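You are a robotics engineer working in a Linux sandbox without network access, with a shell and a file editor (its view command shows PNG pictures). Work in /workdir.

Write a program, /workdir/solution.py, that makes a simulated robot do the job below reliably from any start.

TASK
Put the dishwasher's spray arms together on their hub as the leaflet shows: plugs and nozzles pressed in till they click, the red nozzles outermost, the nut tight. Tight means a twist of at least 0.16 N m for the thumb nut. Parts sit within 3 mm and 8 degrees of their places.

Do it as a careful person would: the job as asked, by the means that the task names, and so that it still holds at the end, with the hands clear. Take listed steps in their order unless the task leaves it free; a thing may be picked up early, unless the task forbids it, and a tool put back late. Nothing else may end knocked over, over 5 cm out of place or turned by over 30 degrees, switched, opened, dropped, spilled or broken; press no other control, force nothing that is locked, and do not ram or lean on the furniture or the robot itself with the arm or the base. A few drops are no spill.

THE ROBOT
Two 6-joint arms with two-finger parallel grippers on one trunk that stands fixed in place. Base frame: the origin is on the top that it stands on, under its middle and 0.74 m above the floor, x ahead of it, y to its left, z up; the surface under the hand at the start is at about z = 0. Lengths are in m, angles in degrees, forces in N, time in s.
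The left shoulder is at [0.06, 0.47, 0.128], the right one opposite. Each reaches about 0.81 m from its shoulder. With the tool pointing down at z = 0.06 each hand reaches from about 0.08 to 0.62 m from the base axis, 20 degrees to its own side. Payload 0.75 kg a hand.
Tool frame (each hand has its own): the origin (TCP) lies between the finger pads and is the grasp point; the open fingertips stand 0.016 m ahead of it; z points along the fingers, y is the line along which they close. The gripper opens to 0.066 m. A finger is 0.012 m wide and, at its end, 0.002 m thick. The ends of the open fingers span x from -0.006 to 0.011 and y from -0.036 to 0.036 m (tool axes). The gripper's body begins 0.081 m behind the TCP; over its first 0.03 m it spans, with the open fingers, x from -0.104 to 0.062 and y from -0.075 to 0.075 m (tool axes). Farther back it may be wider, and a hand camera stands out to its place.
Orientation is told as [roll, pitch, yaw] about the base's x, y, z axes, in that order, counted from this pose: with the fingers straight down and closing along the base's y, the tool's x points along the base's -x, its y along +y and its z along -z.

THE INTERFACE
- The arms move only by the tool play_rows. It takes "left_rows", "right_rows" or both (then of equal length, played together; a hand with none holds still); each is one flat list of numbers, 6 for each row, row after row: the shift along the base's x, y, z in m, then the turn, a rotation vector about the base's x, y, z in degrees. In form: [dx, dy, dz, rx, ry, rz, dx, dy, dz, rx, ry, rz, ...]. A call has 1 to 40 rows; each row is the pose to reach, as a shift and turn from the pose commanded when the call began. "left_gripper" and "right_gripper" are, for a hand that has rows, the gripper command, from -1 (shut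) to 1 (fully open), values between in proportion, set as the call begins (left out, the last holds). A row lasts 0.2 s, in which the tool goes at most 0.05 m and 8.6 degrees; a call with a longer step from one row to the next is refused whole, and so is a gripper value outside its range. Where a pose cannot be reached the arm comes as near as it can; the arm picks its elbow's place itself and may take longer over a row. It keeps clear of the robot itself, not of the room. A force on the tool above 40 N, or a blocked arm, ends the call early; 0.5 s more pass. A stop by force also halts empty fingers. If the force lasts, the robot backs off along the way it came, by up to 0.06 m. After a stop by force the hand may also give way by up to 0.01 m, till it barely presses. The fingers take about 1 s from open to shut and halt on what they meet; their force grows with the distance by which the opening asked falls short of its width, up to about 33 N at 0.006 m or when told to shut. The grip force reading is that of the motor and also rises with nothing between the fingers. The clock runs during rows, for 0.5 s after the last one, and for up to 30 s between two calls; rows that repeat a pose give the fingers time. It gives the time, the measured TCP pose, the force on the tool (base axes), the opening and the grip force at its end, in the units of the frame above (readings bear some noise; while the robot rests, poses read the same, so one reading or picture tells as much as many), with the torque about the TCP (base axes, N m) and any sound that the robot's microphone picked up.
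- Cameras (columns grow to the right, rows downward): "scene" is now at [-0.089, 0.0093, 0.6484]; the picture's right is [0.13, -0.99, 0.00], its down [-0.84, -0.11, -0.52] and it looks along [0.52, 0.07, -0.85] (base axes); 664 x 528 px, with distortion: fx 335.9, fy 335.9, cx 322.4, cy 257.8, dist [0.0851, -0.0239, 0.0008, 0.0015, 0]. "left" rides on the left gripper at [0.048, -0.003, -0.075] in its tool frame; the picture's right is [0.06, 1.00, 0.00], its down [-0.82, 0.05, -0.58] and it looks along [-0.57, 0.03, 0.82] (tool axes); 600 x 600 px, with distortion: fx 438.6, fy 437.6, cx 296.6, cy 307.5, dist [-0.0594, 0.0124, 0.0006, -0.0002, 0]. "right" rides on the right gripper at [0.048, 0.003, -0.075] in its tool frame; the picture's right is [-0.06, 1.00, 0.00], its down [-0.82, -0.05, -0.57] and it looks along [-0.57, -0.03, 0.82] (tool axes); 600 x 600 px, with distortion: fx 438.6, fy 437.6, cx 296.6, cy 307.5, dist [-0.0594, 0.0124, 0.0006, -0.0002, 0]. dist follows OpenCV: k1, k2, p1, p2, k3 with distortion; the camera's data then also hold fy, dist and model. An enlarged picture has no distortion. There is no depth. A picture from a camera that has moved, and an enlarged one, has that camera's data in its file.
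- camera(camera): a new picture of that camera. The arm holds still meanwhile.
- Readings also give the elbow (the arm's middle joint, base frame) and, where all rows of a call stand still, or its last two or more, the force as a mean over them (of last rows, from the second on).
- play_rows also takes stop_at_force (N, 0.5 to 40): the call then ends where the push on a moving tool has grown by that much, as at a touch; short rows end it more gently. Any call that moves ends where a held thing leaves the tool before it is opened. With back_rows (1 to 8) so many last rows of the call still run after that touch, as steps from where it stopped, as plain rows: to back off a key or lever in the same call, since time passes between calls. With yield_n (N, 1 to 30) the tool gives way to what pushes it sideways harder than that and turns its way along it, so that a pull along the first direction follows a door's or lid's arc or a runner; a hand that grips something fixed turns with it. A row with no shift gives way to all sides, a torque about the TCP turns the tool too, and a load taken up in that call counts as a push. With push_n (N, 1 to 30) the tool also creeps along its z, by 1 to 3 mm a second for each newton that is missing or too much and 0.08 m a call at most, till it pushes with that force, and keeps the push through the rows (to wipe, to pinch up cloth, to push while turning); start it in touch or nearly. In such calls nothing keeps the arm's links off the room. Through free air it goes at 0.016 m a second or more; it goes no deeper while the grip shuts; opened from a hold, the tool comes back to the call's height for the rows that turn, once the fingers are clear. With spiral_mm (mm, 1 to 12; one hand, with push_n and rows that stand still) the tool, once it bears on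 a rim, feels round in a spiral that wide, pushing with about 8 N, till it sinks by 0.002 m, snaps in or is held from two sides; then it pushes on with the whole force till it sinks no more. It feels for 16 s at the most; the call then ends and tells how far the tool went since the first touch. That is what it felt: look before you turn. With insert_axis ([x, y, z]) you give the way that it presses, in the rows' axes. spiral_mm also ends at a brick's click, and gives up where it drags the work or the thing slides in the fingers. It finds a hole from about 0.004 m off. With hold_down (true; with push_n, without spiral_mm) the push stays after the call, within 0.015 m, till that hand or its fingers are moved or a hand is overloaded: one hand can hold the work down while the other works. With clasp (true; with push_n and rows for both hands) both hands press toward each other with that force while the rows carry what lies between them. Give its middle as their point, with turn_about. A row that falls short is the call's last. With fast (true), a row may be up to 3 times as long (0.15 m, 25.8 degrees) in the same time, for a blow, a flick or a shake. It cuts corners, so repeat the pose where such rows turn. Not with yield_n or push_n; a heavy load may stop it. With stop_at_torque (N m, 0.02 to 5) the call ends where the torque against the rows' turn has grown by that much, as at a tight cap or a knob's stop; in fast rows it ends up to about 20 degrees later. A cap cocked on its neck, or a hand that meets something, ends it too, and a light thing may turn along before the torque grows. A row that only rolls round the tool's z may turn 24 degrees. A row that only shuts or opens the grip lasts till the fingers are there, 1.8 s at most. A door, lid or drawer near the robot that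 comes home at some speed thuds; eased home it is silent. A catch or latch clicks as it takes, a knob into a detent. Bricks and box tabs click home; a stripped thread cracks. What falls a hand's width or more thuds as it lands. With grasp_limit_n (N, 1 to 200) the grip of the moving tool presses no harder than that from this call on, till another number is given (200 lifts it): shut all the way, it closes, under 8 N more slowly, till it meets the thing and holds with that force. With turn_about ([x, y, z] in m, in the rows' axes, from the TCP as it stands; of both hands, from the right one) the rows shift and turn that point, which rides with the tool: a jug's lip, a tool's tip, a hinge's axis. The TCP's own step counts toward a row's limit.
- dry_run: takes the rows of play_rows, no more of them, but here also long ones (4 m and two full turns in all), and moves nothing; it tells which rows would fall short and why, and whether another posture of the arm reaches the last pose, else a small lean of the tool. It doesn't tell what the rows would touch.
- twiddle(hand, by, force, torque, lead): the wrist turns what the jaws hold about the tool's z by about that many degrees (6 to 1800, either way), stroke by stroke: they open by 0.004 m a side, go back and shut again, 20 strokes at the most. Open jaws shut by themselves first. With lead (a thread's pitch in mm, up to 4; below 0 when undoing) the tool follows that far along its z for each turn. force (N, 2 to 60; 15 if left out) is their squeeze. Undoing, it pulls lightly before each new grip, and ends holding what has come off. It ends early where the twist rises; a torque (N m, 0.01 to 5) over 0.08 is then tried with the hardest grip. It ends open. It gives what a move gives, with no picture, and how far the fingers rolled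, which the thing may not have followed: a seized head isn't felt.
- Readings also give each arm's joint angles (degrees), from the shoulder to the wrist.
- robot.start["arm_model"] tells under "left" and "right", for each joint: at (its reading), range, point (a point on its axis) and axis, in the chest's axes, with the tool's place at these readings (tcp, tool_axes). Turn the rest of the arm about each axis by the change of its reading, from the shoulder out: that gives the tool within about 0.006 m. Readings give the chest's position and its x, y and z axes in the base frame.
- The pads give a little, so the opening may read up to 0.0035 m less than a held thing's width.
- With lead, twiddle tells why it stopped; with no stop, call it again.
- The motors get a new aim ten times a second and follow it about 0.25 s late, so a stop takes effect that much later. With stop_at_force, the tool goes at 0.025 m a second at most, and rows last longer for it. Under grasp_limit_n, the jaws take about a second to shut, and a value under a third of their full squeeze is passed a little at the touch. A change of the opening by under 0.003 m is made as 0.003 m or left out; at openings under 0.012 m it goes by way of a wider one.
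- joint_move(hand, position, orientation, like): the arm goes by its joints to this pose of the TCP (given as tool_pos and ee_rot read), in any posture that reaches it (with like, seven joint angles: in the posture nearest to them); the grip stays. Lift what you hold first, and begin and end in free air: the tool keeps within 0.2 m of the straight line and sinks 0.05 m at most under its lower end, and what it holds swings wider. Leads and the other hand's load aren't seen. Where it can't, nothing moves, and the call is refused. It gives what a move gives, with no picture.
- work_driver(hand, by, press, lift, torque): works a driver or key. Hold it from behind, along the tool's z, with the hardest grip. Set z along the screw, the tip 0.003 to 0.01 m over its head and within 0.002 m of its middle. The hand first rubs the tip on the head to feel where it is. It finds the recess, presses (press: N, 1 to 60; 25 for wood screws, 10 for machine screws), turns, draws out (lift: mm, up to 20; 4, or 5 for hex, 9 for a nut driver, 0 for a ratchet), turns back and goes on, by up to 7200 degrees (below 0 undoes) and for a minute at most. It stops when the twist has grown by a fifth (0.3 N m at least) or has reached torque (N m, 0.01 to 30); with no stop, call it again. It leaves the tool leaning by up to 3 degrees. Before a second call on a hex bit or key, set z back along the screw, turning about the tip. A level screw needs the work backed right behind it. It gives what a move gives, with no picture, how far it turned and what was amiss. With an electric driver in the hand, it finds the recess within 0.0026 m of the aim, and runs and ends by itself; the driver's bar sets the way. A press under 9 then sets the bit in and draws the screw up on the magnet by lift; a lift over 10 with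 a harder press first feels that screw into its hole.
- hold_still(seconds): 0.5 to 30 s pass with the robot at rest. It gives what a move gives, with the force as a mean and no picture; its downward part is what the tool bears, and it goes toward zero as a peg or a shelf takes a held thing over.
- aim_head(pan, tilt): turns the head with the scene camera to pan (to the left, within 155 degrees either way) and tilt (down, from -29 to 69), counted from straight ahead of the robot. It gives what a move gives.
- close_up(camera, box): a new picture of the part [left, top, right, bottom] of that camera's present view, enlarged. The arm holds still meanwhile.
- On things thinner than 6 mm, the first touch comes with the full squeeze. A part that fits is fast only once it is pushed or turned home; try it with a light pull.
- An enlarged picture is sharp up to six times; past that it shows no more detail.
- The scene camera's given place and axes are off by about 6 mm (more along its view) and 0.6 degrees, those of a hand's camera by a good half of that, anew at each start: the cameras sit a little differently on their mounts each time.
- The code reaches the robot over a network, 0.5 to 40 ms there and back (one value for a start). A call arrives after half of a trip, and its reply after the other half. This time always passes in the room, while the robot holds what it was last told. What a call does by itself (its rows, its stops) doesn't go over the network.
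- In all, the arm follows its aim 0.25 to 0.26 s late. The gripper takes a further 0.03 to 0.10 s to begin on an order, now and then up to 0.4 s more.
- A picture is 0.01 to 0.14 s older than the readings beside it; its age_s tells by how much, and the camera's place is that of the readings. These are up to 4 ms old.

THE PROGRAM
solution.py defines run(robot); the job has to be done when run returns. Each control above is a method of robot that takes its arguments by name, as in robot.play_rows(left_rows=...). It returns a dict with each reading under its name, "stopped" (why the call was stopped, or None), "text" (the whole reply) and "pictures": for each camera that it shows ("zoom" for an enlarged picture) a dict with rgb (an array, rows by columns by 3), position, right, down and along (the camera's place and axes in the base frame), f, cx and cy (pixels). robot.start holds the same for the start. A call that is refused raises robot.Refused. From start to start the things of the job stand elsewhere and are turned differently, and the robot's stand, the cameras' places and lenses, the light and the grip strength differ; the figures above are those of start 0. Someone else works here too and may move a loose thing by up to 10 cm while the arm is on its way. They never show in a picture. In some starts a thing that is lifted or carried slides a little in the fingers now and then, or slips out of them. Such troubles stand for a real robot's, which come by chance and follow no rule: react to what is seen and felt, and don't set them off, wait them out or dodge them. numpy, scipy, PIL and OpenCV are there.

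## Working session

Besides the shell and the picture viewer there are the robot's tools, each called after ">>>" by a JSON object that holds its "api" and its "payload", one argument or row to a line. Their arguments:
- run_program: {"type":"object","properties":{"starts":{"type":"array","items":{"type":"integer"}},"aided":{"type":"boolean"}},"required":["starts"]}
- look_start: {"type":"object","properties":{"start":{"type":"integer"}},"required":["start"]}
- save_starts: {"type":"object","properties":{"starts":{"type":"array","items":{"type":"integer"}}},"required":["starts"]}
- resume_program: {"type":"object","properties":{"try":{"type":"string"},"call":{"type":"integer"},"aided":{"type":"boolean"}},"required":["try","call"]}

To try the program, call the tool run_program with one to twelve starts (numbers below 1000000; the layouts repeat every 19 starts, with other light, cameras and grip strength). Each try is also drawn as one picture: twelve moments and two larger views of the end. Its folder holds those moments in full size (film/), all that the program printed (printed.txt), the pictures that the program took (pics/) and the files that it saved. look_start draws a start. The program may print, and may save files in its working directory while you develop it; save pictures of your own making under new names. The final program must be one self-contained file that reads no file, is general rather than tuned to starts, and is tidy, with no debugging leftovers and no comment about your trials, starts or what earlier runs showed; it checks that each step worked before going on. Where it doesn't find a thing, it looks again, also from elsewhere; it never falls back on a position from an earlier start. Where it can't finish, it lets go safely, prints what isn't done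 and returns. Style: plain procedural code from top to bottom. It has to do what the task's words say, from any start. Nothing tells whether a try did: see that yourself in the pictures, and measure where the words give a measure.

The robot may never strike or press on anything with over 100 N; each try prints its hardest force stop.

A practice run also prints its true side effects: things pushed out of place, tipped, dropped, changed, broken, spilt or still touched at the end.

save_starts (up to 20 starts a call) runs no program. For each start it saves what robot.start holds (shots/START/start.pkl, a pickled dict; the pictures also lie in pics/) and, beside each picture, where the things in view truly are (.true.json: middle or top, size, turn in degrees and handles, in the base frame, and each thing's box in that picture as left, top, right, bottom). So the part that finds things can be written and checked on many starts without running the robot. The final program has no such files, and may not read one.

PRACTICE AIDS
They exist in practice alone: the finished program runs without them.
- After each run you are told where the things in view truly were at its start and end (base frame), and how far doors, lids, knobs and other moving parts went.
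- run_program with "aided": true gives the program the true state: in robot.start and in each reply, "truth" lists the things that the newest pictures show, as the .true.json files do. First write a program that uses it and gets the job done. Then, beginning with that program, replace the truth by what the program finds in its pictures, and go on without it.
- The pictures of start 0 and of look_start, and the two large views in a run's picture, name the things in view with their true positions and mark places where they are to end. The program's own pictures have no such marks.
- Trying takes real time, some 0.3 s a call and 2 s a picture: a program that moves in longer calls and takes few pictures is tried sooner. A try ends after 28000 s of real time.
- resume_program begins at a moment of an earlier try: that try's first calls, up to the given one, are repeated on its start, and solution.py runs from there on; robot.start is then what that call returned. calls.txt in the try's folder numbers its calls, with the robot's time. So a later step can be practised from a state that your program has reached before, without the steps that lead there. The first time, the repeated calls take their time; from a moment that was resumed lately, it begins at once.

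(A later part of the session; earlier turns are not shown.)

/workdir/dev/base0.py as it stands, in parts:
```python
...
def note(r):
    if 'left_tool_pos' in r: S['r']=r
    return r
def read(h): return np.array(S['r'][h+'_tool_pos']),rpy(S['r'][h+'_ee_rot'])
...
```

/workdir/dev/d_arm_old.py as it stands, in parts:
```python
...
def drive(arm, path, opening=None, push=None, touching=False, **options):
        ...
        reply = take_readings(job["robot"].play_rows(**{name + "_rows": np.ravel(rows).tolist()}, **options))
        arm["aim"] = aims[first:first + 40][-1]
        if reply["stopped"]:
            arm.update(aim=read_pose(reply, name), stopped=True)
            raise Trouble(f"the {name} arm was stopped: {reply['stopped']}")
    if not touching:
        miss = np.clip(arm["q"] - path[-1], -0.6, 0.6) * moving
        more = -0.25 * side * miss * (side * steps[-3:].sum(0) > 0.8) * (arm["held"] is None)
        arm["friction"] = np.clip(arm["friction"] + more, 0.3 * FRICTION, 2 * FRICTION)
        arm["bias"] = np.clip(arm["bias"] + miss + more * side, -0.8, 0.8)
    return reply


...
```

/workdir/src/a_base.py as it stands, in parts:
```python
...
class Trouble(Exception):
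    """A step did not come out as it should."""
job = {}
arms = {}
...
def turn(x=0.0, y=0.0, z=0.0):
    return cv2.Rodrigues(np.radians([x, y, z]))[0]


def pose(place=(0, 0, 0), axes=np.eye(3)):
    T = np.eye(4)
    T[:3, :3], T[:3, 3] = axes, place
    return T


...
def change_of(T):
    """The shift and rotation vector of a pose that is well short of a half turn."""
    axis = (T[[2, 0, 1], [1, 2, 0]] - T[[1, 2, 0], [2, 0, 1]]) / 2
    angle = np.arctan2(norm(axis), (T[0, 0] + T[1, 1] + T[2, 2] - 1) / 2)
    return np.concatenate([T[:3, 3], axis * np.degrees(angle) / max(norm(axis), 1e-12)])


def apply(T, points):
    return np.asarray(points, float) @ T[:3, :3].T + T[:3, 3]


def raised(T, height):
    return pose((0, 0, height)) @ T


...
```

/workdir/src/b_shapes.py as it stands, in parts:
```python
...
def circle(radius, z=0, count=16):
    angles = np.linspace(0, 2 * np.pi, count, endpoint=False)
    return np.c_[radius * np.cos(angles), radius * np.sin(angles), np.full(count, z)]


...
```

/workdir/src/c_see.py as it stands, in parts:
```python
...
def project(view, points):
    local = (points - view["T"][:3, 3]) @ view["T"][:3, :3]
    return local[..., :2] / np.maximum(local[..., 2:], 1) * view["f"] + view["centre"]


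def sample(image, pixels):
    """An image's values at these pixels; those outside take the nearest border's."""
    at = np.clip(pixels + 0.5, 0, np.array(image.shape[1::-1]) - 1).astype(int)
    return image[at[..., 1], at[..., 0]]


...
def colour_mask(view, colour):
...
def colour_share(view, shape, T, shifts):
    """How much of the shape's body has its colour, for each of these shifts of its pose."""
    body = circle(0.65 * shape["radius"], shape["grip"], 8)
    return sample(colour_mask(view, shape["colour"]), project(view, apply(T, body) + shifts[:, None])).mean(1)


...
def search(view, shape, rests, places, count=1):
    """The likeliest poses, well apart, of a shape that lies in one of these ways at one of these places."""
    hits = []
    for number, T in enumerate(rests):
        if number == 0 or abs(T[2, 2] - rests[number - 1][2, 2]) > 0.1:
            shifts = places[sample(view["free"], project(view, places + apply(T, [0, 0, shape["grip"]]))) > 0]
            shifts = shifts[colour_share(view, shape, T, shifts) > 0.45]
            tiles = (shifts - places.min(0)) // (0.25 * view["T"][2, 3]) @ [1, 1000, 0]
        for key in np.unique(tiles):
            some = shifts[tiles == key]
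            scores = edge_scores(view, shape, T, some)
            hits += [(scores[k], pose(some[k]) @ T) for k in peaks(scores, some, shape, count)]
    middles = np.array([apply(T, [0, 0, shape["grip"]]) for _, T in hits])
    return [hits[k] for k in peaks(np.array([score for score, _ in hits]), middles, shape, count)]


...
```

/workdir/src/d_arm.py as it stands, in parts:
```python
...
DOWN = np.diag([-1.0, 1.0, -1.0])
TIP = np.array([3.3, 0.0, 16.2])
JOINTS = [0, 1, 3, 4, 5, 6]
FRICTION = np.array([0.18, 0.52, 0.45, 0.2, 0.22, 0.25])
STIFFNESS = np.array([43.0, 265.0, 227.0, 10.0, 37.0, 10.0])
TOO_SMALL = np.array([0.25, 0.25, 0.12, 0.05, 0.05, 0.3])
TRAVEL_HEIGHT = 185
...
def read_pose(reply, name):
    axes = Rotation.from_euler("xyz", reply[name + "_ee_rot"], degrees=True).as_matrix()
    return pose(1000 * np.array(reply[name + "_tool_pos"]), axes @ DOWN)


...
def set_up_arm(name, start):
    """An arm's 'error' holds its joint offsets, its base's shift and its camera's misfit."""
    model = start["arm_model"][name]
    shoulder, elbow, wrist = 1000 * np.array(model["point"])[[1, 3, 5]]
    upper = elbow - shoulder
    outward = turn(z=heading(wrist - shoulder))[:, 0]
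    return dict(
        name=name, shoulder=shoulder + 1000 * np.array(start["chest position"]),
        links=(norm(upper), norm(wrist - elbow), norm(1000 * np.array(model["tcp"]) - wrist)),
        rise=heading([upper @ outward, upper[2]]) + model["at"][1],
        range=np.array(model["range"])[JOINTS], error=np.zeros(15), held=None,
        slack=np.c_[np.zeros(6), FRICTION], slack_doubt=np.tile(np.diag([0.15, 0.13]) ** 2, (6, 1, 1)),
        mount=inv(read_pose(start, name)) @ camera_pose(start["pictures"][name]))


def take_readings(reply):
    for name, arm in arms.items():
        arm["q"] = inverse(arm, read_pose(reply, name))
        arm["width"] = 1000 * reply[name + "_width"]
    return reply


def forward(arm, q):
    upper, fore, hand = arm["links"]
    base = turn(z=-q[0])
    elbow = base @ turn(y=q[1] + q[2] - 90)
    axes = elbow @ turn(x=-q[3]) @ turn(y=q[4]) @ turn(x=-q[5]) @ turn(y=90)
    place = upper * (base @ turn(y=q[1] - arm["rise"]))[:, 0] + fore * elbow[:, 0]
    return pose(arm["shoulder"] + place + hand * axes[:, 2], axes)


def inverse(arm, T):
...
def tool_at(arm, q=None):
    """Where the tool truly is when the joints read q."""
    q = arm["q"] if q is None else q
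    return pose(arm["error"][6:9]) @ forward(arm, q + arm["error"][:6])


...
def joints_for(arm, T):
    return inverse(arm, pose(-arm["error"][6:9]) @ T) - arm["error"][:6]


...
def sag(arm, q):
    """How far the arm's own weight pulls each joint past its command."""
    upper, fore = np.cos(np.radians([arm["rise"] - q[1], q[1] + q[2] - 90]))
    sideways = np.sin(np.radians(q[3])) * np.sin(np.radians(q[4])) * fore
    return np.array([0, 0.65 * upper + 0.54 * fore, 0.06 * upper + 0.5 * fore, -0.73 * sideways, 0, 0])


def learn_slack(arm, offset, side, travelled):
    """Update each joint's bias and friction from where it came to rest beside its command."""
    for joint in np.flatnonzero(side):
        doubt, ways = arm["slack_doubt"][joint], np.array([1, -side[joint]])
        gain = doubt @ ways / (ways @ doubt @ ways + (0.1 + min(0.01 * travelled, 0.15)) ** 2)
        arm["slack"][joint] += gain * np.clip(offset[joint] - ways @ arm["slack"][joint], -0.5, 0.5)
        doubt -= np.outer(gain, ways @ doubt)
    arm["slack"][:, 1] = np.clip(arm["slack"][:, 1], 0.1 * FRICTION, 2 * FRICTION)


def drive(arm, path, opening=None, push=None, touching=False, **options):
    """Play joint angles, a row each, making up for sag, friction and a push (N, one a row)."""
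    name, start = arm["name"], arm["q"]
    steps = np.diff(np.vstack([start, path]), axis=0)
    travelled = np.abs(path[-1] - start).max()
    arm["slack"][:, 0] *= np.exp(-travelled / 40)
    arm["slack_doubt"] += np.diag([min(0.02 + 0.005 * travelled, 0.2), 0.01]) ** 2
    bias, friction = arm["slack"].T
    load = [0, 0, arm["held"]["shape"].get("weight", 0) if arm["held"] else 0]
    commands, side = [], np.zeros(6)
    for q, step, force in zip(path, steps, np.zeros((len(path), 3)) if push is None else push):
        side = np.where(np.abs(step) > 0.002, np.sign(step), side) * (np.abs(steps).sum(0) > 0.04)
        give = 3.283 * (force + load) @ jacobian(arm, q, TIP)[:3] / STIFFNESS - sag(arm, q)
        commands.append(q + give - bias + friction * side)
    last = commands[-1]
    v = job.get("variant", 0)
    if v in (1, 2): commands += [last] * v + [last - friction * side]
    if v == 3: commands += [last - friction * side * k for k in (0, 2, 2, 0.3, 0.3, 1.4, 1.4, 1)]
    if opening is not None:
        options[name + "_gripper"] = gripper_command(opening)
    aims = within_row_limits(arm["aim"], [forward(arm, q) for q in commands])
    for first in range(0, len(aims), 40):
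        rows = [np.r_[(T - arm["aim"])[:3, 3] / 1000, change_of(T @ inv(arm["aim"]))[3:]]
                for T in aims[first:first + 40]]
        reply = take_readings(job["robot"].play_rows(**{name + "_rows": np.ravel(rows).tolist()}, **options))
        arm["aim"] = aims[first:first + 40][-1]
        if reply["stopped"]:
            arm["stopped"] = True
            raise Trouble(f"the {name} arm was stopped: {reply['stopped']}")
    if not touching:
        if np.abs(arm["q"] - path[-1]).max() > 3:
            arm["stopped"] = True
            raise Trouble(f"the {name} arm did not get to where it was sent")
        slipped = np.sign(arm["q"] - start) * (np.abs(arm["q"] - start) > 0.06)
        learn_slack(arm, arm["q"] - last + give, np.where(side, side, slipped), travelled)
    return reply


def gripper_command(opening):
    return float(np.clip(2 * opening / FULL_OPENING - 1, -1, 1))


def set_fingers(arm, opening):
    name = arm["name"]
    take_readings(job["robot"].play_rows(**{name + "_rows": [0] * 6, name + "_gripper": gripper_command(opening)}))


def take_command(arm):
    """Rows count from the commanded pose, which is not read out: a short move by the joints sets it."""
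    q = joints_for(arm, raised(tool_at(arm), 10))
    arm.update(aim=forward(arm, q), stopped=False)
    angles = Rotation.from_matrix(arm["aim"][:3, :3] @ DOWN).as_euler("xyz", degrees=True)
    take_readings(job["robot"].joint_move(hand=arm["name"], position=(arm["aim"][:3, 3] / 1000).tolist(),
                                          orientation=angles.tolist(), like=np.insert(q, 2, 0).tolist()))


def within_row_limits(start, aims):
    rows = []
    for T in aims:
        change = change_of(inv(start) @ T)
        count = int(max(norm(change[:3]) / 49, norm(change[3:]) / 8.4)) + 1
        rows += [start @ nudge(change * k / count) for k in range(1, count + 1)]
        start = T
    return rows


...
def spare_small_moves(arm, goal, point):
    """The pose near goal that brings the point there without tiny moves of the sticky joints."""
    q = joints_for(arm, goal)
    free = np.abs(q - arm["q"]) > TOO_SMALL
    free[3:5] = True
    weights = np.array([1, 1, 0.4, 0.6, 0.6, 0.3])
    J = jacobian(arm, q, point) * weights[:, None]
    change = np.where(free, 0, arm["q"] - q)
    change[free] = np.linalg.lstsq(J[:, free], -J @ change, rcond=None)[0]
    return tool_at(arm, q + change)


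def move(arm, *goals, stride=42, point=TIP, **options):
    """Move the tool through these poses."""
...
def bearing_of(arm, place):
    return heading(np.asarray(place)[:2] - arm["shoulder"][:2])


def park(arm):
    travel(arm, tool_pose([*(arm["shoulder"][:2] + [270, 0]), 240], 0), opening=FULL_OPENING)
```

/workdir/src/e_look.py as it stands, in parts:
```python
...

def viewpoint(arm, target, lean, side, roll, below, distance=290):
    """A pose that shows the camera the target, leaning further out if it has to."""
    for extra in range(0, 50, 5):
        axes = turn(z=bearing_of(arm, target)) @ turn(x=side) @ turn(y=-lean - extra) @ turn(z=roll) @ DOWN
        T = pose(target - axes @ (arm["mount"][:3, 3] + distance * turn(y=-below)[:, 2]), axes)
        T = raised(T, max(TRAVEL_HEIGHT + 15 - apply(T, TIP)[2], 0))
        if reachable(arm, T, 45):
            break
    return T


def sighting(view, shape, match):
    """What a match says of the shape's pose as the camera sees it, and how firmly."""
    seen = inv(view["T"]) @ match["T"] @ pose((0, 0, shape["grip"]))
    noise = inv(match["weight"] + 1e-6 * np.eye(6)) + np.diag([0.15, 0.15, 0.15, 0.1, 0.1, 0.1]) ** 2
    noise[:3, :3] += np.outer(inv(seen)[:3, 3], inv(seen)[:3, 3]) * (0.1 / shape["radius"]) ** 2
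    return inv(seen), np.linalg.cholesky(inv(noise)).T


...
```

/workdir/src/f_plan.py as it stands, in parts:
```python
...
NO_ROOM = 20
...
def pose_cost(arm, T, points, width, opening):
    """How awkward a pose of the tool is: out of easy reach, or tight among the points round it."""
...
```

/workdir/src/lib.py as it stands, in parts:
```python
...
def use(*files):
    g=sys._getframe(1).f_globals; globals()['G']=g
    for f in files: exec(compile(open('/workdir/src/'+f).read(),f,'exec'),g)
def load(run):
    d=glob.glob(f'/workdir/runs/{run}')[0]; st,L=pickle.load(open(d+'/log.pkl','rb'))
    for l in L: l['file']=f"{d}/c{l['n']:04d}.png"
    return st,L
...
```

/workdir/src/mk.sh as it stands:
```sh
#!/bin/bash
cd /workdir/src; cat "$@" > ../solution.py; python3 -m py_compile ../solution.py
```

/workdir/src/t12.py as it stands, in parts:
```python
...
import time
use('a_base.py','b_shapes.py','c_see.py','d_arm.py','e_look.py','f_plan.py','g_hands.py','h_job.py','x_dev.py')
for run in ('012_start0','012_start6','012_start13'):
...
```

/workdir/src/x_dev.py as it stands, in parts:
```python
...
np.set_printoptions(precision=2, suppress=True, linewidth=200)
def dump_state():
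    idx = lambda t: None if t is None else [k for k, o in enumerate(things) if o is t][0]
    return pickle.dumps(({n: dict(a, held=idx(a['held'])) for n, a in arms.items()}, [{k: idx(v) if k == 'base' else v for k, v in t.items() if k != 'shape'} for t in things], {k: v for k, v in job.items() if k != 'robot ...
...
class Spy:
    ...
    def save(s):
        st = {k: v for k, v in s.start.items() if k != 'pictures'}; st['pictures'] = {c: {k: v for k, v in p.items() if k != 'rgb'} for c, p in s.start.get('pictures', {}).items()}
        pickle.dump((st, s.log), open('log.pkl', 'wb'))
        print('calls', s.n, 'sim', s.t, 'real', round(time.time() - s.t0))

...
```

```bash
cd /workdir; cat > /tmp/t.py <<'E'
import sys; sys.path.insert(0,'/workdir/src')
from lib import *
use('a_base.py','b_shapes.py','c_see.py','d_arm.py','x_dev.py')
S={}
for run in ('014_start6','014_start0','014_start13'):
  st,L=load(run); arm=set_up_arm('right',st); R=pickle.load(open(f'/workdir/runs/{run}/e2.pkl','rb'))
  Q=[inverse(arm,read_pose(l['reply'],'right')) for l in L[4:]]; i=0
  for v,k,d,miss,after,sl in R:
    if k==0: i+=1
    q1,q2=Q[i],Q[i+1]; i+=2
    loc=lambda a,b: turn(z=q1[0])@(apply(tool_at(arm,a),TIP)-apply(tool_at(arm,b),TIP))
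    key=(v,int(q1[2]//20*20))
    S.setdefault((*key,'wrist'),[]).append(loc(q1,q1-miss))
    S.setdefault((*key,'fing' if k%2 else 'j1'),[]).append(loc(q2,q1+np.array([0,q2[1]-q1[1],0,0,0,0])*(k%2==0)))
for k in sorted(S,key=lambda k:(k[2],k[1],k[0])): print(k,len(S[k]),np.sqrt(np.mean(np.square(S[k]),0)),np.abs(S[k]).max(0))
st,L=load('014_start6')
print([ (l['reply']['left_tool_pos'],l['reply']['left_joint angles']) for l in L[3::12]])
E
python3 /tmp/t.py
```

```text
(1, 20, 'fing') 9 [0.67 0.27 2.27] [1.63 0.69 5.09]
(0, 40, 'fing') 9 [0.66 0.29 0.84] [1.3  0.52 2.4 ]
(3, 40, 'fing') 9 [0.35 0.23 1.24] [1.03 0.47 3.7 ]
(1, 60, 'fing') 9 [0.24 0.19 0.15] [0.52 0.54 0.3 ]
(2, 60, 'fing') 27 [0.28 0.44 0.2 ] [0.72 1.54 0.8 ]
(3, 60, 'fing') 18 [0.43 0.26 0.1 ] [1.53 0.65 0.3 ]
(0, 80, 'fing') 18 [0.85 0.36 0.17] [2.49 1.01 0.61]
(1, 80, 'fing') 9 [0.38 0.38 0.12] [1.   1.11 0.3 ]
(1, 20, 'j1') 9 [0.71 0.36 3.27] [1.32 0.66 5.29]
(0, 40, 'j1') 9 [0.64 0.36 1.85] [1.24 0.88 3.62]
(3, 40, 'j1') 9 [0.51 0.36 1.41] [0.87 0.82 2.46]
(1, 60, 'j1') 9 [0.46 0.38 0.51] [0.92 0.83 0.99]
(2, 60, 'j1') 27 [0.58 0.31 0.57] [1.27 0.58 1.11]
(3, 60, 'j1') 18 [0.56 0.3  0.99] [1.48 0.55 2.82]
(0, 80, 'j1') 18 [0.43 0.4  0.33] [0.89 1.32 0.61]
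(1, 80, 'j1') 9 [0.44 0.33 0.32] [0.83 0.55 0.66]
(1, 20, 'wrist') 18 [0.74 0.6  3.02] [1.68 1.23 8.85]
(0, 40, 'wrist') 18 [0.68 0.58 0.84] [1.53 1.34 1.94]
(3, 40, 'wrist') 18 [0.46 0.58 0.85] [0.92 0.94 2.36]
(1, 60, 'wrist') 18 [0.64 0.42 0.51] [1.52 1.07 1.7 ]
(2, 60, 'wrist') 54 [0.67 0.53 0.4 ] [1.54 1.51 1.37]
(3, 60, 'wrist') 36 [0.69 0.49 0.24] [1.74 0.88 0.87]
(0, 80, 'wrist') 36 [0.89 0.56 0.25] [2.08 1.2  0.71]
(1, 80, 'wrist') 18 [0.77 0.64 0.17] [1.72 1.3  0.25]
[([0.3323, 0.4712, 0.2556], [0.1, -16.3, 0.0, 101.9, -0.5, 94.3, 0.1]), ([0.3314, 0.4714, 0.2555], [0.1, -16.5, 0.0, 102.2, -0.5, 94.2, 0.1]), ([0.3313, 0.4714, 0.2559], [0.1, -16.6, 0.0, 102.2, -0.6, 94.2, 0.1]), ([0.331, 0.4714, 0.256], [0.1, -16.7, 0.0, 102.3, -0.6, 94.2, 0.1]), ([0.3309, 0.4715, 0.2563], [0.1, -16.8, 0.0, 102.3, -0.6, 94.2, 0.1]), ([0.3308, 0.4715, 0.2564], [0.1, -16.8, 0.0, 102.3, -0.6, 94.2, 0.1]), ([0.3306, 0.4715, 0.2567], [0.1, -16.8, 0.0, 102.3, -0.6, 94.2, 0.1]), ([0.3306, 0.4715, 0.2567], [0.1, -16.8, 0.0, 102.3, -0.6, 94.2, 0.1]), ([0.3306, 0.4715, 0.2567], [0.1, -16.8, 0.0, 102.3, -0.6, 94.2, 0.1]), ([0.3306, 0.4715, 0.2568], [0.1, -16.8, 0.0, 102.3, -0.6, 94.2, 0.1]), ([0.3305, 0.4715, 0.2568], [0.1, -16.9, 0.0, 102.3, -0.6, 94.2, 0.1]), ([0.3305, 0.4715, 0.2568], [0.1, -16.9, 0.0, 102.3, -0.6, 94.2, 0.1]), ([0.3305, 0.4715, 0.2568], [0.1, -16.9, 0.0, 102.3, -0.6, 94.2, 0.1]), ([0.3305, 0.4715, 0.2568], [0.1, -16.9, 0.0, 102.3, -0.6, 94.2, 0.1])]
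```

```bash
cd /workdir/src; cat > x_e3.py <<'E'
def run(robot):
    robot = Spy(robot); job['robot'] = robot
    arms.update({name: set_up_arm(name, robot.start) for name in ("left", "right")}); take_readings(robot.start)
    for arm in arms.values(): take_command(arm); park(arm)
    arm = arms['right']; job['variant'] = 2
    def raw(c, n=1):
        T = forward(arm, c); row = np.r_[(T - arm["aim"])[:3, 3] / 1000, change_of(T @ inv(arm["aim"]))[3:]]
        r = take_readings(robot.play_rows(right_rows=np.tile(row, n).tolist())); arm['aim'] = T
        return np.array(r['right_joint angles'])[JOINTS] * [-1, 1, 1, -1, 1, -1] - sag(arm, c)
    for q in ([-57, 39, 32, -1, 99, 5], [-50, 15, 75, -5, 82, 5]):
        q = np.array(q, float); move(arm, tool_at(arm, q)); c = inverse(arm, arm['aim'])
        print('zero'); print(np.array([raw(c) - c for k in range(12)]).T)
        for j in (4, 2, 3):
            d = np.r_[np.arange(1, 13), np.arange(11, -1, -1)] * (0.15 if j == 2 else 0.08)
            print('stairs', j); print(np.vstack([d, np.array([raw(c + x * np.eye(6)[j]) - c for x in d]).T[[1, 2, 3, 4]]]))
    robot.save()
E
./mk.sh a_base.py b_shapes.py c_see.py d_arm.py x_dev.py x_e3.py
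```

```text
(no output)
```

>>> {"api": "run_program", "payload": {
  "starts": [6]
}}

```text
start 6: the program ran to its end; ended at 131 s after 174 calls; force stops 0; side effects: none; picture: runs/015_start6/film.png
truly, at the start (base frame, m): spray arm hub middle [0.27, -0.067, 0.073], turned 130.0 degrees; bearing ring middle [0.244, 0.135, 0.01], turned -94.0 degrees; wide wash arm middle [0.324, 0.293, 0.019], turned -4.0 degrees; spacer bush middle [0.438, 0.125, 0.015], turned 120.0 degrees; narrow rinse arm middle [0.319, 0.209, 0.016], turned -4.0 degrees; flush plug middle [0.419, -0.274, 0.017], turned -81.0 degrees; flush plug middle [0.433, -0.353, 0.017], turned -81.0 degrees; white nozzle middle [0.237, -0.305, 0.018], turned -81.0 degrees; white nozzle middle [0.25, -0.383, 0.018], turned -81.0 degrees; white nozzle middle [0.352, -0.448, 0.018], turned -81.0 degrees; white nozzle middle [0.326, -0.29, 0.018], turned -81.0 degrees; red nozzle middle [0.248, -0.508, 0.014], turned -162.0 degrees; red nozzle middle [0.339, -0.369, 0.018], turned -81.0 degrees; thumb nut middle [0.446, -0.432, 0.015], turned -81.0 degrees; nozzle tray middle [0.35, -0.372, 0.007], turned -81.0 degrees; blue t-shirt middle [0.478, -0.657, 0.049], its own corners (two of the hem, then the upper outer ends) [[0.596, -0.66, 0.007], [0.453, -0.671, 0.006], [0.593, -0.592, 0.006], [0.551, -0.721, 0.006]], the middle of its top edge [0.341, -0.634, 0.009], 12% lying open
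truly, at the end (base frame, m): spray arm hub middle [0.27, -0.067, 0.073], turned 130.0 degrees; bearing ring middle [0.244, 0.135, 0.01], turned -94.0 degrees; wide wash arm middle [0.324, 0.293, 0.019], turned -4.0 degrees; spacer bush middle [0.438, 0.125, 0.015], turned 120.0 degrees; narrow rinse arm middle [0.319, 0.209, 0.016], turned -4.0 degrees; flush plug middle [0.419, -0.274, 0.017], turned -81.0 degrees; flush plug middle [0.433, -0.353, 0.017], turned -81.0 degrees; white nozzle middle [0.237, -0.305, 0.018], turned -81.0 degrees; white nozzle middle [0.25, -0.383, 0.018], turned -81.0 degrees; white nozzle middle [0.352, -0.448, 0.018], turned -81.0 degrees; white nozzle middle [0.326, -0.29, 0.018], turned -81.0 degrees; red nozzle middle [0.248, -0.508, 0.014], turned -162.0 degrees; red nozzle middle [0.339, -0.369, 0.018], turned -81.0 degrees; thumb nut middle [0.446, -0.432, 0.015], turned -81.0 degrees; nozzle tray middle [0.35, -0.372, 0.007], turned -81.0 degrees; spray arm tray middle [0.319, 0.219, 0.006], turned -94.0 degrees
.03 -0.03]
 [-0.36 -0.36 -0.36 -0.26 -0.26 -0.26 -0.26 -0.26 -0.26 -0.26 -0.26 -0.26]
 [-0.14 -0.14 -0.14 -0.14 -0.14 -0.14 -0.14 -0.14 -0.14 -0.14 -0.14 -0.14]
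 [ 0.65  0.65  0.65  0.65  0.65  0.65  0.65  0.65  0.65  0.65  0.65  0.65]]
stairs 4
[[ 0.08  0.16  0.24  0.32  0.4   0.48  0.56  0.64  0.72  0.8   0.88  0.96  0.88  0.8   0.72  0.64  0.56  0.48  0.4   0.32  0.24  0.16  0.08  0.  ]
 [ 0.34  0.34  0.34  0.34  0.34  0.34  0.34  0.34  0.24  0.24  0.24  0.24  0.24  0.24  0.24  0.24  0.24  0.24  0.24  0.24  0.24  0.24  0.24  0.24]
 [-0.03 -0.03 -0.03 -0.03 -0.03 -0.03 -0.03 -0.03 -0.03 -0.03 -0.03 -0.03 -0.03 -0.03 -0.03 -0.03 -0.03 -0.03 -0.03 -0.03 -0.03 -0.13 -0.13 -0.13]
 [-0.26 -0.26 -0.06 -0.06 -0.06 -0.06 -0.06 -0.06 -0.06 -0.06 -0.06 -0.06 -0.06 -0.06 -0.06 -0.06 -0.06 -0.06 -0.06 -0.06 -0.06 -0.06 -0.06  0.04]
 [-0.14 -0.14  0.06  0.36  0.36  0.36  0.36  0.36  0.66  0.66  0.66  0.66  0.66  0.66  0.76  0.76  0.76  0.56  0.56  0.56  0.56  0.56  0.56  0.56]]
stairs 2
[[ 0.15  0.3   0.45  0.6   0.75  0.9   1.05  1.2   1.35  1.5   1.65  1.8   1.65  1.5   1.35  1.2   1.05  0.9   0.75  0.6   0.45  0.3   0.15  0.  ]
 [ 0.14  0.14  0.14  0.14  0.14  0.14  0.14  0.14  0.14  0.14  0.14  0.14  0.14  0.14  0.14  0.14  0.14  0.14  0.14  0.14  0.14  0.14  0.14  0.14]
 [-0.13 -0.13  0.07  0.47  0.47  0.47  0.47  0.87  1.07  1.37  1.37  1.67  1.67  1.67  1.67  1.37  1.37  1.17  0.87  0.87  0.77  0.37  0.27 -0.13]
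 [ 0.04  0.04  0.04  0.04  0.04 -0.06 -0.06 -0.06 -0.06 -0.06 -0.06 -0.06 -0.06 -0.06 -0.06 -0.06 -0.06 -0.06  0.04  0.04  0.04  0.04  0.04  0.04]
 [ 0.36  0.36  0.16  0.06  0.06  0.06  0.06 -0.04 -0.04 -0.14 -0.14 -0.24 -0.24  0.16  0.16  0.16  0.16  0.16  0.16  0.16  0.16  0.26  0.36  0.36]]
stairs 3
[[ 0.08  0.16  0.24  0.32  0.4   0.48  0.56  0.64  0.72  0.8   0.88  0.96  0.88  0.8   0.72  0.64  0.56  0.48  0.4   0.32  0.24  0.16  0.08  0.  ]
 [ 0.14  0.14  0.14  0.14  0.14  0.14  0.14  0.14  0.14  0.14  0.14  0.14  0.14  0.14  0.14  0.14  0.14  0.04  0.04  0.04  0.04  0.04  0.04  0.04]
 [-0.13 -0.13 -0.23 -0.23 -0.23 -0.23 -0.23 -0.23 -0.23 -0.23 -0.23 -0.23 -0.23 -0.23 -0.23 -0.23 -0.23 -0.23 -0.23 -0.23 -0.13 -0.13 -0.13 -0.13]
 [ 0.05  0.05  0.05  0.05  0.05  0.25  0.35  0.35  0.35  0.55  0.56  0.56  0.56  0.55  0.55  0.55  0.55  0.55  0.45  0.45  0.45  0.45  0.45  0.44]
 [ 0.36  0.36  0.36  0.36  0.36  0.36  0.36  0.36  0.36  0.36  0.36  0.36  0.36  0.36  0.36  0.36  0.36  0.36  0.26  0.26  0.26  0.26  0.26  0.26]]
calls 174 sim 131.1 real 92
```

```bash
cd /workdir; head -30 runs/015_start6/printed.txt
```

```text
zero
[[-0.11 -0.11 -0.11 -0.11 -0.11 -0.11 -0.11 -0.11 -0.11 -0.11 -0.11 -0.11]
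 [-0.69 -0.59 -0.59 -0.59 -0.59 -0.59 -0.59 -0.59 -0.59 -0.59 -0.59 -0.59]
 [ 1.01  1.01  0.91  0.91  0.91  0.81  0.81  0.81  0.81  0.81  0.71  0.71]
 [-0.2  -0.2  -0.2  -0.2  -0.2  -0.2  -0.2  -0.2  -0.2  -0.2  -0.2  -0.2 ]
 [-0.3  -0.3  -0.3  -0.2  -0.2  -0.2  -0.2  -0.2  -0.2  -0.2  -0.2  -0.2 ]
 [ 0.1   0.1   0.1   0.1   0.1   0.1   0.1   0.1   0.1   0.1   0.1   0.1 ]]
stairs 4
[[ 0.08  0.16  0.24  0.32  0.4   0.48  0.56  0.64  0.72  0.8   0.88  0.96  0.88  0.8   0.72  0.64  0.56  0.48  0.4   0.32  0.24  0.16  0.08  0.  ]
 [-0.49 -0.49 -0.49 -0.49 -0.49 -0.39 -0.19 -0.09 -0.09 -0.09  0.01 -0.09 -0.19 -0.19 -0.09 -0.09 -0.09 -0.19 -0.09 -0.09 -0.09 -0.09 -0.09 -0.09]
 [ 0.21  0.11  0.11  0.11  0.01  0.01 -0.39 -0.39 -0.39  0.31  1.01  1.11  0.31  0.21  0.61  0.71  0.61 -0.39 -0.09  0.01  0.01  0.01  0.01 -0.09]
 [-0.2  -0.2  -0.2  -0.2  -0.2  -0.2  -0.   -0.   -0.    0.    0.    0.    0.    0.   -0.   -0.   -0.   -0.   -0.1  -0.1  -0.1  -0.1  -0.1  -0.1 ]
 [ 0.2   0.2   0.2   0.2   0.2   0.2   0.8   0.9   0.9   0.5   0.2   0.4   0.8   0.8   0.4   0.4   0.5   1.    0.3   0.3   0.3   0.3   0.3   0.3 ]]
stairs 2
[[ 0.15  0.3   0.45  0.6   0.75  0.9   1.05  1.2   1.35  1.5   1.65  1.8   1.65  1.5   1.35  1.2   1.05  0.9   0.75  0.6   0.45  0.3   0.15  0.  ]
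 [-0.09 -0.09 -0.09 -0.09 -0.09 -0.09 -0.09  0.01  0.01 -0.09 -0.09  0.01 -0.09 -0.09 -0.09 -0.09  0.11  0.11  0.11  0.31  0.41  0.41  0.31  0.31]
 [-0.09  0.31  0.21  0.91  1.11  1.01  1.01  1.81  1.8   1.5   1.4   2.1   2.    1.4   0.9   0.51  0.41  0.61  0.71 -0.69 -0.39 -0.39 -0.29 -0.89]
 [-0.1  -0.1  -0.1  -0.1  -0.1  -0.1  -0.1  -0.1  -0.1  -0.1  -0.1  -0.1  -0.1  -0.1   0.1   0.1   0.1   0.1   0.1   0.1   0.1   0.1   0.1   0.1 ]
 [ 0.3   0.1   0.2  -0.2   0.1   0.1   0.1  -0.4  -0.4   0.3   0.3  -0.1  -0.    0.4   0.3   0.6   0.3   0.2   0.2   0.9   0.4   0.3   0.3   0.7 ]]
stairs 3
[[ 0.08  0.16  0.24  0.32  0.4   0.48  0.56  0.64  0.72  0.8   0.88  0.96  0.88  0.8   0.72  0.64  0.56  0.48  0.4   0.32  0.24  0.16  0.08  0.  ]
 [ 0.41  0.31  0.31  0.31  0.31  0.31  0.31  0.31  0.31  0.31  0.31  0.31  0.31  0.31  0.31  0.31  0.21  0.21  0.21  0.21  0.21  0.21  0.31  0.31]
 [-0.49 -0.49 -0.39 -0.29 -0.39 -0.39 -0.39 -0.09 -0.09 -0.09  0.11  0.11  0.11  0.11  0.11  0.11  0.21 -0.49 -0.49 -0.59 -0.59 -0.69 -0.49 -0.19]
 [ 0.1   0.1   0.1   0.3   0.3   0.31  0.31  0.41  0.51  0.51  0.61  0.61  0.61  0.61  0.71  0.71  0.71  0.61  0.6   0.6   0.6   0.6   0.2   0.2 ]
 [ 0.3   0.3   0.3   0.3   0.3   0.3   0.3  -0.   -0.   -0.   -0.1  -0.1  -0.1  -0.   -0.   -0.1  -0.1   0.4   0.4   0.4   0.5   0.6   0.2  -0.  ]]
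zero
[[ 0.4   0.4   0.4   0.4   0.4   0.4   0.4   0.4   0.4   0.4   0.4   0.4 ]
 [ 0.44  0.44  0.44  0.44  0.44  0.44  0.44  0.34  0.34  0.34  0.34  0.34]
 [-0.03 -0.03 -0.03 -0.03 -0.03 -0.03 -0.03 -0.03 -0.03 -0.03 -0.03 -0.03]
 [-0.36 -0.36 -0.36 -0.26 -0.26 -0.26 -0.26 -0.26 -0.26 -0.26 -0.26 -0.26]
```

```bash
cd /workdir; cat > /tmp/t.py <<'E'
import sys; sys.path.insert(0,'/workdir/src')
from lib import *
use('a_base.py','b_shapes.py','c_see.py','d_arm.py','x_dev.py')
import itertools
for run in ('015_start6','014_start6','014_start0'):
  rows=[]
  st,L=load(run); arm=set_up_arm('right',st); aim=None; prev=None
  for l in L:
    r=l['reply']
    if l['call']=='joint_move' and l['kw']['hand']=='right': aim=pose(1000*np.array(l['kw']['position']),Rotation.from_euler('xyz',l['kw']['orientation'],degrees=True).as_matrix()@DOWN)
    if 'right_rows' in l['kw']:
        R=np.reshape(l['kw']['right_rows'],(-1,6)); x=R[-1]; a0=aim; aim=pose(aim[:3,3]+1000*x[:3],turn(*x[3:])@aim[:3,:3])
        q=np.array(r['right_joint angles'])[JOINTS]*[-1,1,1,-1,1,-1]; c=inverse(arm,aim)
        if c[2]<48 and l['n']>5 and np.abs(x).max()>1e-9:
            G=np.array([(inverse(arm,pose(aim[:3,3]+e[:3],turn(*e[3:])@aim[:3,:3]))-c)[2]/0.01 for e in 0.01*np.eye(6)])
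            rows.append((q-c-sag(arm,q),aim,G,x))
  y=np.array([r[0][2]-r[0][4] for r in rows]); G=np.array([r[2] for r in rows]); P=np.array([r[1][:3,3] for r in rows]); print(run,len(y),y.std(),G[0])
  out=[]
  for g in (0.5,0.6,0.7,0.8,1,1.25,1.5,2):
    for ph in itertools.product(np.arange(0,1,0.125),repeat=3):
        e=np.round(P/g+ph)*g-np.array(ph)*g-P; out.append((np.corrcoef((e*G[:,:3]).sum(1),y)[0,1],g,ph))
  print(sorted(out)[::-1][:4])
  out=[]
  Rs=Rotation.from_matrix([r[1][:3,:3] for r in rows]); Rd=Rotation.from_matrix([r[1][:3,:3]@DOWN for r in rows])
  for nm,R0 in (('abs',Rs),('rel',Rd)):
   for kind,enc,dec,gs in (('euler',lambda R:R.as_euler('xyz',degrees=True),lambda v:Rotation.from_euler('xyz',v,degrees=True),(.1,.2,.25,.5,.573,1)),('rotvec',lambda R:R.as_rotvec(degrees=True),lambda v:Rotation.from_rotvec(v,degrees=True),(.1,.2,.25,.5,.573,1)),('quat',lambda R:R.as_quat(),Rotation.from_quat,(.001,.002,.005,.01))):
    for g in gs:
        e=(dec(np.round(enc(R0)/g)*g)*R0.inv()).as_rotvec(degrees=True); out.append((np.corrcoef((e*G[:,3:]).sum(1),y)[0,1].round(2),nm,kind,g))
  print(sorted(out)[::-1][:4])
E
python3 /tmp/t.py
```

```text
015_start6 72 0.6949530177388973 [-0.5  -0.78 -0.55  2.98 -1.9  -0.06]
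[(np.float64(0.40814264120162025), 0.5, (np.float64(0.875), np.float64(0.0), np.float64(0.75))), (np.float64(0.39317869938791017), 0.5, (np.float64(0.875), np.float64(0.875), np.float64(0.75))), (np.float64(0.3903538797747788), 1.5, (np.float64(0.625), np.float64(0.25), np.float64(0.25))), (np.float64(0.3769046379386733), 1.5, (np.float64(0.75), np.float64(0.25), np.float64(0.25)))]
[(np.float64(0.33), 'rel', 'euler', 0.573), (np.float64(0.32), 'abs', 'euler', 0.573), (np.float64(0.2), 'rel', 'rotvec', 0.573), (np.float64(0.2), 'abs', 'rotvec', 0.1)]
014_start6 19 0.9787578611478414 [-0.28 -0.48 -0.33  1.86 -0.89 -0.29]
[(np.float64(0.7550664189744531), 2, (np.float64(0.625), np.float64(0.25), np.float64(0.625))), (np.float64(0.7250684950642002), 1.25, (np.float64(0.625), np.float64(0.25), np.float64(0.875))), (np.float64(0.7151544111782789), 1.25, (np.float64(0.625), np.float64(0.25), np.float64(0.0))), (np.float64(0.7068112120315755), 2, (np.float64(0.875), np.float64(0.25), np.float64(0.25)))]
[(np.float64(0.48), 'rel', 'euler', 0.5), (np.float64(0.48), 'abs', 'euler', 0.5), (np.float64(0.4), 'rel', 'rotvec', 0.5), (np.float64(0.31), 'abs', 'rotvec', 0.2)]
014_start0 19 0.7009759455435912 [-0.29 -0.49 -0.34  1.91 -0.91 -0.3 ]
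[(np.float64(0.816278597001238), 2, (np.float64(0.125), np.float64(0.125), np.float64(0.625))), (np.float64(0.8159787720903561), 2, (np.float64(0.125), np.float64(0.0), np.float64(0.625))), (np.float64(0.7899794810365935), 2, (np.float64(0.0), np.float64(0.125), np.float64(0.625))), (np.float64(0.7876836922889738), 2, (np.float64(0.25), np.float64(0.0), np.float64(0.625)))]
[(np.float64(0.27), 'rel', 'rotvec', 0.1), (np.float64(0.23), 'rel', 'euler', 1), (np.float64(0.23), 'abs', 'euler', 1), (np.float64(0.21), 'abs', 'rotvec', 0.573)]
```

```bash
cd /workdir/src; python3 - <<'E'
import re
s=open('d_arm.py').read()
s=s.replace('''    last = commands[-1]
    v = job.get("variant", 0)
    if v in (1, 2): commands += [last] * v + [last - friction * side]
    if v == 3: commands += [last - friction * side * k for k in (0, 2, 2, 0.3, 0.3, 1.4, 1.4, 1)]
''','''    last = commands[-1]
    if not touching:
        commands += [last, last, last - friction * side]
''')
s=s.replace('(0.1 + min(0.01 * travelled, 0.15)) ** 2)','0.2 ** 2)').replace('def learn_slack(arm, offset, side, travelled):','def learn_slack(arm, offset, side):').replace(', np.where(side, side, slipped), travelled)',', side)')
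s=s.replace('''        slipped = np.sign(arm["q"] - start) * (np.abs(arm["q"] - start) > 0.06)
''','')
s=s.replace('0.1 * FRICTION, 2 * FRICTION','0.3 * FRICTION, 2 * FRICTION').replace('min(0.02 + 0.005 * travelled, 0.2), 0.01]','min(0.02 + 0.003 * travelled, 0.12), 0.005]')
s=s.replace('TOO_SMALL = np.array([0.25, 0.25, 0.12, 0.05, 0.05, 0.3])','TOO_SMALL = np.array([0.25, 0.15, 0.25, 0, 0, 0.5])')
s=s.replace('''    free = np.abs(q - arm["q"]) > TOO_SMALL
    free[3:5] = True
''','''    free = np.abs(q - arm["q"]) >= TOO_SMALL
''')
s=s.replace('''        reply = take_readings(job["robot"].play_rows(**{name + "_rows": np.ravel(rows).tolist()}, **options))
        arm["aim"] = aims[first:first + 40][-1]
        if reply["stopped"]:
            arm["stopped"] = True
            raise Trouble(f"the {name} arm was stopped: {reply['stopped']}")
    if not touching:
        if np.abs(arm["q"] - path[-1]).max() > 3:
            arm["stopped"] = True
''','''        reply = order(arm, "play_rows", **{name + "_rows": np.ravel(rows).tolist()}, **options)
        arm["aim"] = aims[first:first + 40][-1]
    if not touching:
        if np.abs(arm["q"] - path[-1]).max() > 3.5:
            arm["aim"] = None
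''')
s=s.replace('''def forward(arm, q):''','''def order(arm, control, **arguments):
    """Call a control that moves this arm. After a stop, its commanded pose is no longer known."""
    try:
        reply = take_readings(getattr(job["robot"], control)(**arguments))
    except job["robot"].Refused as refusal:
        raise Trouble(f"a move of the {arm['name']} arm was refused: {refusal}")
    if reply["stopped"]:
        arm["aim"] = None
        raise Trouble(f"the {arm['name']} arm was stopped: {reply['stopped']}")
    return reply


def forward(arm, q):''')
a=s.index('def set_fingers'); b=s.index('def within_row_limits')
s=s[:a]+'''def set_fingers(arm, opening):
    order(arm, "play_rows", **{arm["name"] + "_rows": [0] * 6, arm["name"] + "_gripper": gripper_command(opening)})


def take_command(arm):
    """Rows count from the commanded pose, which is not read out: a short move by the joints sets it."""
    q = joints_for(arm, raised(tool_at(arm), 15))
    aim = forward(arm, q)
    angles = Rotation.from_matrix(aim[:3, :3] @ DOWN).as_euler("xyz", degrees=True)
    order(arm, "joint_move", hand=arm["name"], position=(aim[:3, 3] / 1000).tolist(), orientation=angles.tolist(),
          like=np.insert(q * arm["signs"], 2, 0).tolist())
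    arm["aim"] = aim


'''+s[b:]
s=s.replace('''error=np.zeros(15), held=None,
''','''signs=np.array([-1, 1, 1, -1, 1, -1]) ** (name == "right"),
        error=np.zeros(15), aim=None, held=None,
''')
open('d_arm.py','w').write(s)

s=open('c_see.py').read()
s=s.replace('''    """How much of the shape's body has its colour, for each of these shifts of its pose."""
    body = circle(0.65 * shape["radius"], shape["grip"], 8)
    return sample(colour_mask(view, shape["colour"]), project(view, apply(T, body) + shifts[:, None])).mean(1)
''','''    """How much of the shape's body has its colour or is out of sight, for each of these shifts of its pose."""
    body = circle(0.65 * shape["radius"], shape["grip"], 8)
    allowed = colour_mask(view, shape["colour"]) | (view["free"] == 0)
    return sample(allowed, project(view, apply(T, body) + shifts[:, None])).mean(1)
''')
s=s.replace('''            shifts = places[sample(view["free"], project(view, places + apply(T, [0, 0, shape["grip"]]))) > 0]
            shifts = shifts[colour_share(view, shape, T, shifts) > 0.45]
''','''            shifts = places[colour_share(view, shape, T, places) > 0.45]
            corners = apply(T, shape["points"][::len(shape["points"]) // 20])
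            shifts = shifts[sample(view["free"], project(view, corners + shifts[:, None])).mean(1) > 0.15]
''')
open('c_see.py','w').write(s)

s=open('e_look.py').read()
a=s.index('def viewpoint'); b=s.index('def sighting')
s=s[:a]+'''def viewpoint(arm, target, lean, side, roll, below):
    """A pose well above the work that shows the camera the target, as near to these angles as the arm gets."""
    for share in (1, 0.7, 0.4, 0):
        for extra in (0, 6, -6, 12, -12, 18, 24, 30):
            axes = turn(z=bearing_of(arm, target)) @ turn(x=share * side) @ turn(y=-lean - extra) @ turn(z=share * roll) @ DOWN
            ray = axes @ turn(y=-below)[:, 2]
            T = pose(target - axes @ arm["mount"][:3, 3] - 290 * ray, axes)
            T = pose(ray * min((TRAVEL_HEIGHT + 15 - apply(T, TIP)[2]) / ray[2], 0)) @ T
            if pose_cost(arm, T, job["fixtures"], 0, 0) < NO_ROOM / 2:
                note("view", share, extra)
                return T
    raise Trouble(f"the {arm['name']} hand cannot get a view of the work")


'''+s[b:]
open('e_look.py','w').write(s)
s=open('x_dev.py').read()
s=s.replace("def dump_state","def note(*a): print('   ', *[round(x, 2) if isinstance(x, float) else x for x in a])\ndef dump_state",1)
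open('x_dev.py','w').write(s)
E
sed -n 1,60p t12.py; cat t11.py; grep -n "like" /workdir/runs/014_start6/calls.txt | head -3
```

```text
from lib import *
import time
use('a_base.py','b_shapes.py','c_see.py','d_arm.py','e_look.py','f_plan.py','g_hands.py','h_job.py','x_dev.py')
for run in ('012_start0','012_start6','012_start13'):
  st,L=load(run); sc=[l for l in L if l['state'] and l['tag']=='scene']; load_state([l for l in L if l['state']][-1]['state']); p=picture(sc[0])
  job['fixtures']=fixtures(find_trays(make_view(p,camera_pose(p))))
  for t in things: t['fitted']=t['kind']=='hub'
  hub=the('hub'); t0=time.time(); pl=place_for_hub(hub); print(run,hub['T'][:3,3],pl,round(time.time()-t0,1)); hub['T'][:3,3]=pl
  def show(arm,t,goals):
    t0=time.time(); g=best_grip(arm,t,goals)
    if g is None: print('  ',t['kind'],'NONE'); return None
    c,goal=best_goal(arm,t,inv(g)@t['T'],goals); T=goal@inv(inv(g)@t['T'])
    print('  ',t['kind'],'grip q',joints_for(arm,g).round(0),'lean',round(180-tilt_of(g)),'place q',joints_for(arm,T).round(0),'lean',round(180-tilt_of(T)),'cost',round(c,1),'head',round(heading(goal[:3,0])),round(time.time()-t0,1),'s'); return goal
  for k,h in(('ring',49),('wide arm',58),('spacer',86),('narrow arm',106),('nut',143)):
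    t=the(k); t['T']=show(arms['right' if k=='nut' else 'left'],t,goals_on_spindle(t)(hub['T']@pose((0,0,h))))
    if k=='wide arm':
      for p,o in zip([t for t in things if t['kind']=='plug'],(118,-118)): p['T']=show(arms['right'],p,all_round(t['T']@pose((o,0,11))))
  the('nut')['T'][2,3]=128
  for p,o in zip([t for t in things if 'nozzle' in t['kind']][::-1],(48,-48,84,-84,120,-120)): p['T']=show(arms['right'],p,all_round(the('narrow arm')['T']@pose((o,0,8.7))))
from lib import *
import time
use('a_base.py','b_shapes.py','c_see.py','d_arm.py','e_look.py','x_dev.py'); BU=pickle.load(open('/tmp/bundle.pkl','rb'))
for run in sys.argv[1:]:
  st,L=load(run); sc=[l for l in L if l['state'] and l['tag']=='scene']
  load_state(sc[0]['state']); mv=lambda l:(lambda p:make_view(p,camera_pose(p)))(picture(l)); survey(things,dict(zip(ZONES,map(mv,sc[1:4]))))
  for name in('left','right'):
    ls=[l for l in L if l['state'] and l['call']=='camera' and l['kw']['camera']==name]; it=iter(ls); arm=arms[name]; t0=time.time()
    def step():
        global cur; cur=next(it); s=pickle.loads(cur['state'])[0][name]; arm['q']=s['q']; arm['width']=s['width']
    def travel(*a,**k): step()
    def photo(arm): return make_view(picture(cur),camera_at(arm,arm['q']))
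    ok=calibrate(arm); print(run,name,ok,'err-bundle',arm['error']-BU[run,name][0]); print('   ',job['misfits'].round(0).astype(int)); out={}
    for l in ls[9:]:
        step(); t=things[l['tag']]; v=view_for(photo(arm),arm,t); m=sight(v,t,8); m2=fit(v,t['shape'].get('head',t['shape']) if tilt_of(t['T'])<20 else t['shape'],m['T'],[5,5,5,3,3,3],(3,2,2))
        out.setdefault(l['tag'],[]).append(np.r_[middle_of(dict(t,T=m['T']))-middle_of(t),middle_of(dict(t,T=m2['T']))[2]-middle_of(t)[2],m['share']])
    for k,o in out.items(): o=np.array(o); print('   ',things[k]['kind'][:10].ljust(10),'xy',o[:,:2].mean(0).round(1),'spread',np.ptp(o[:,:2],axis=0).round(1),'z',o[:,2].round(1),'free z',o[:,3].round(1),'share',o[:,4].min().round(2))
```

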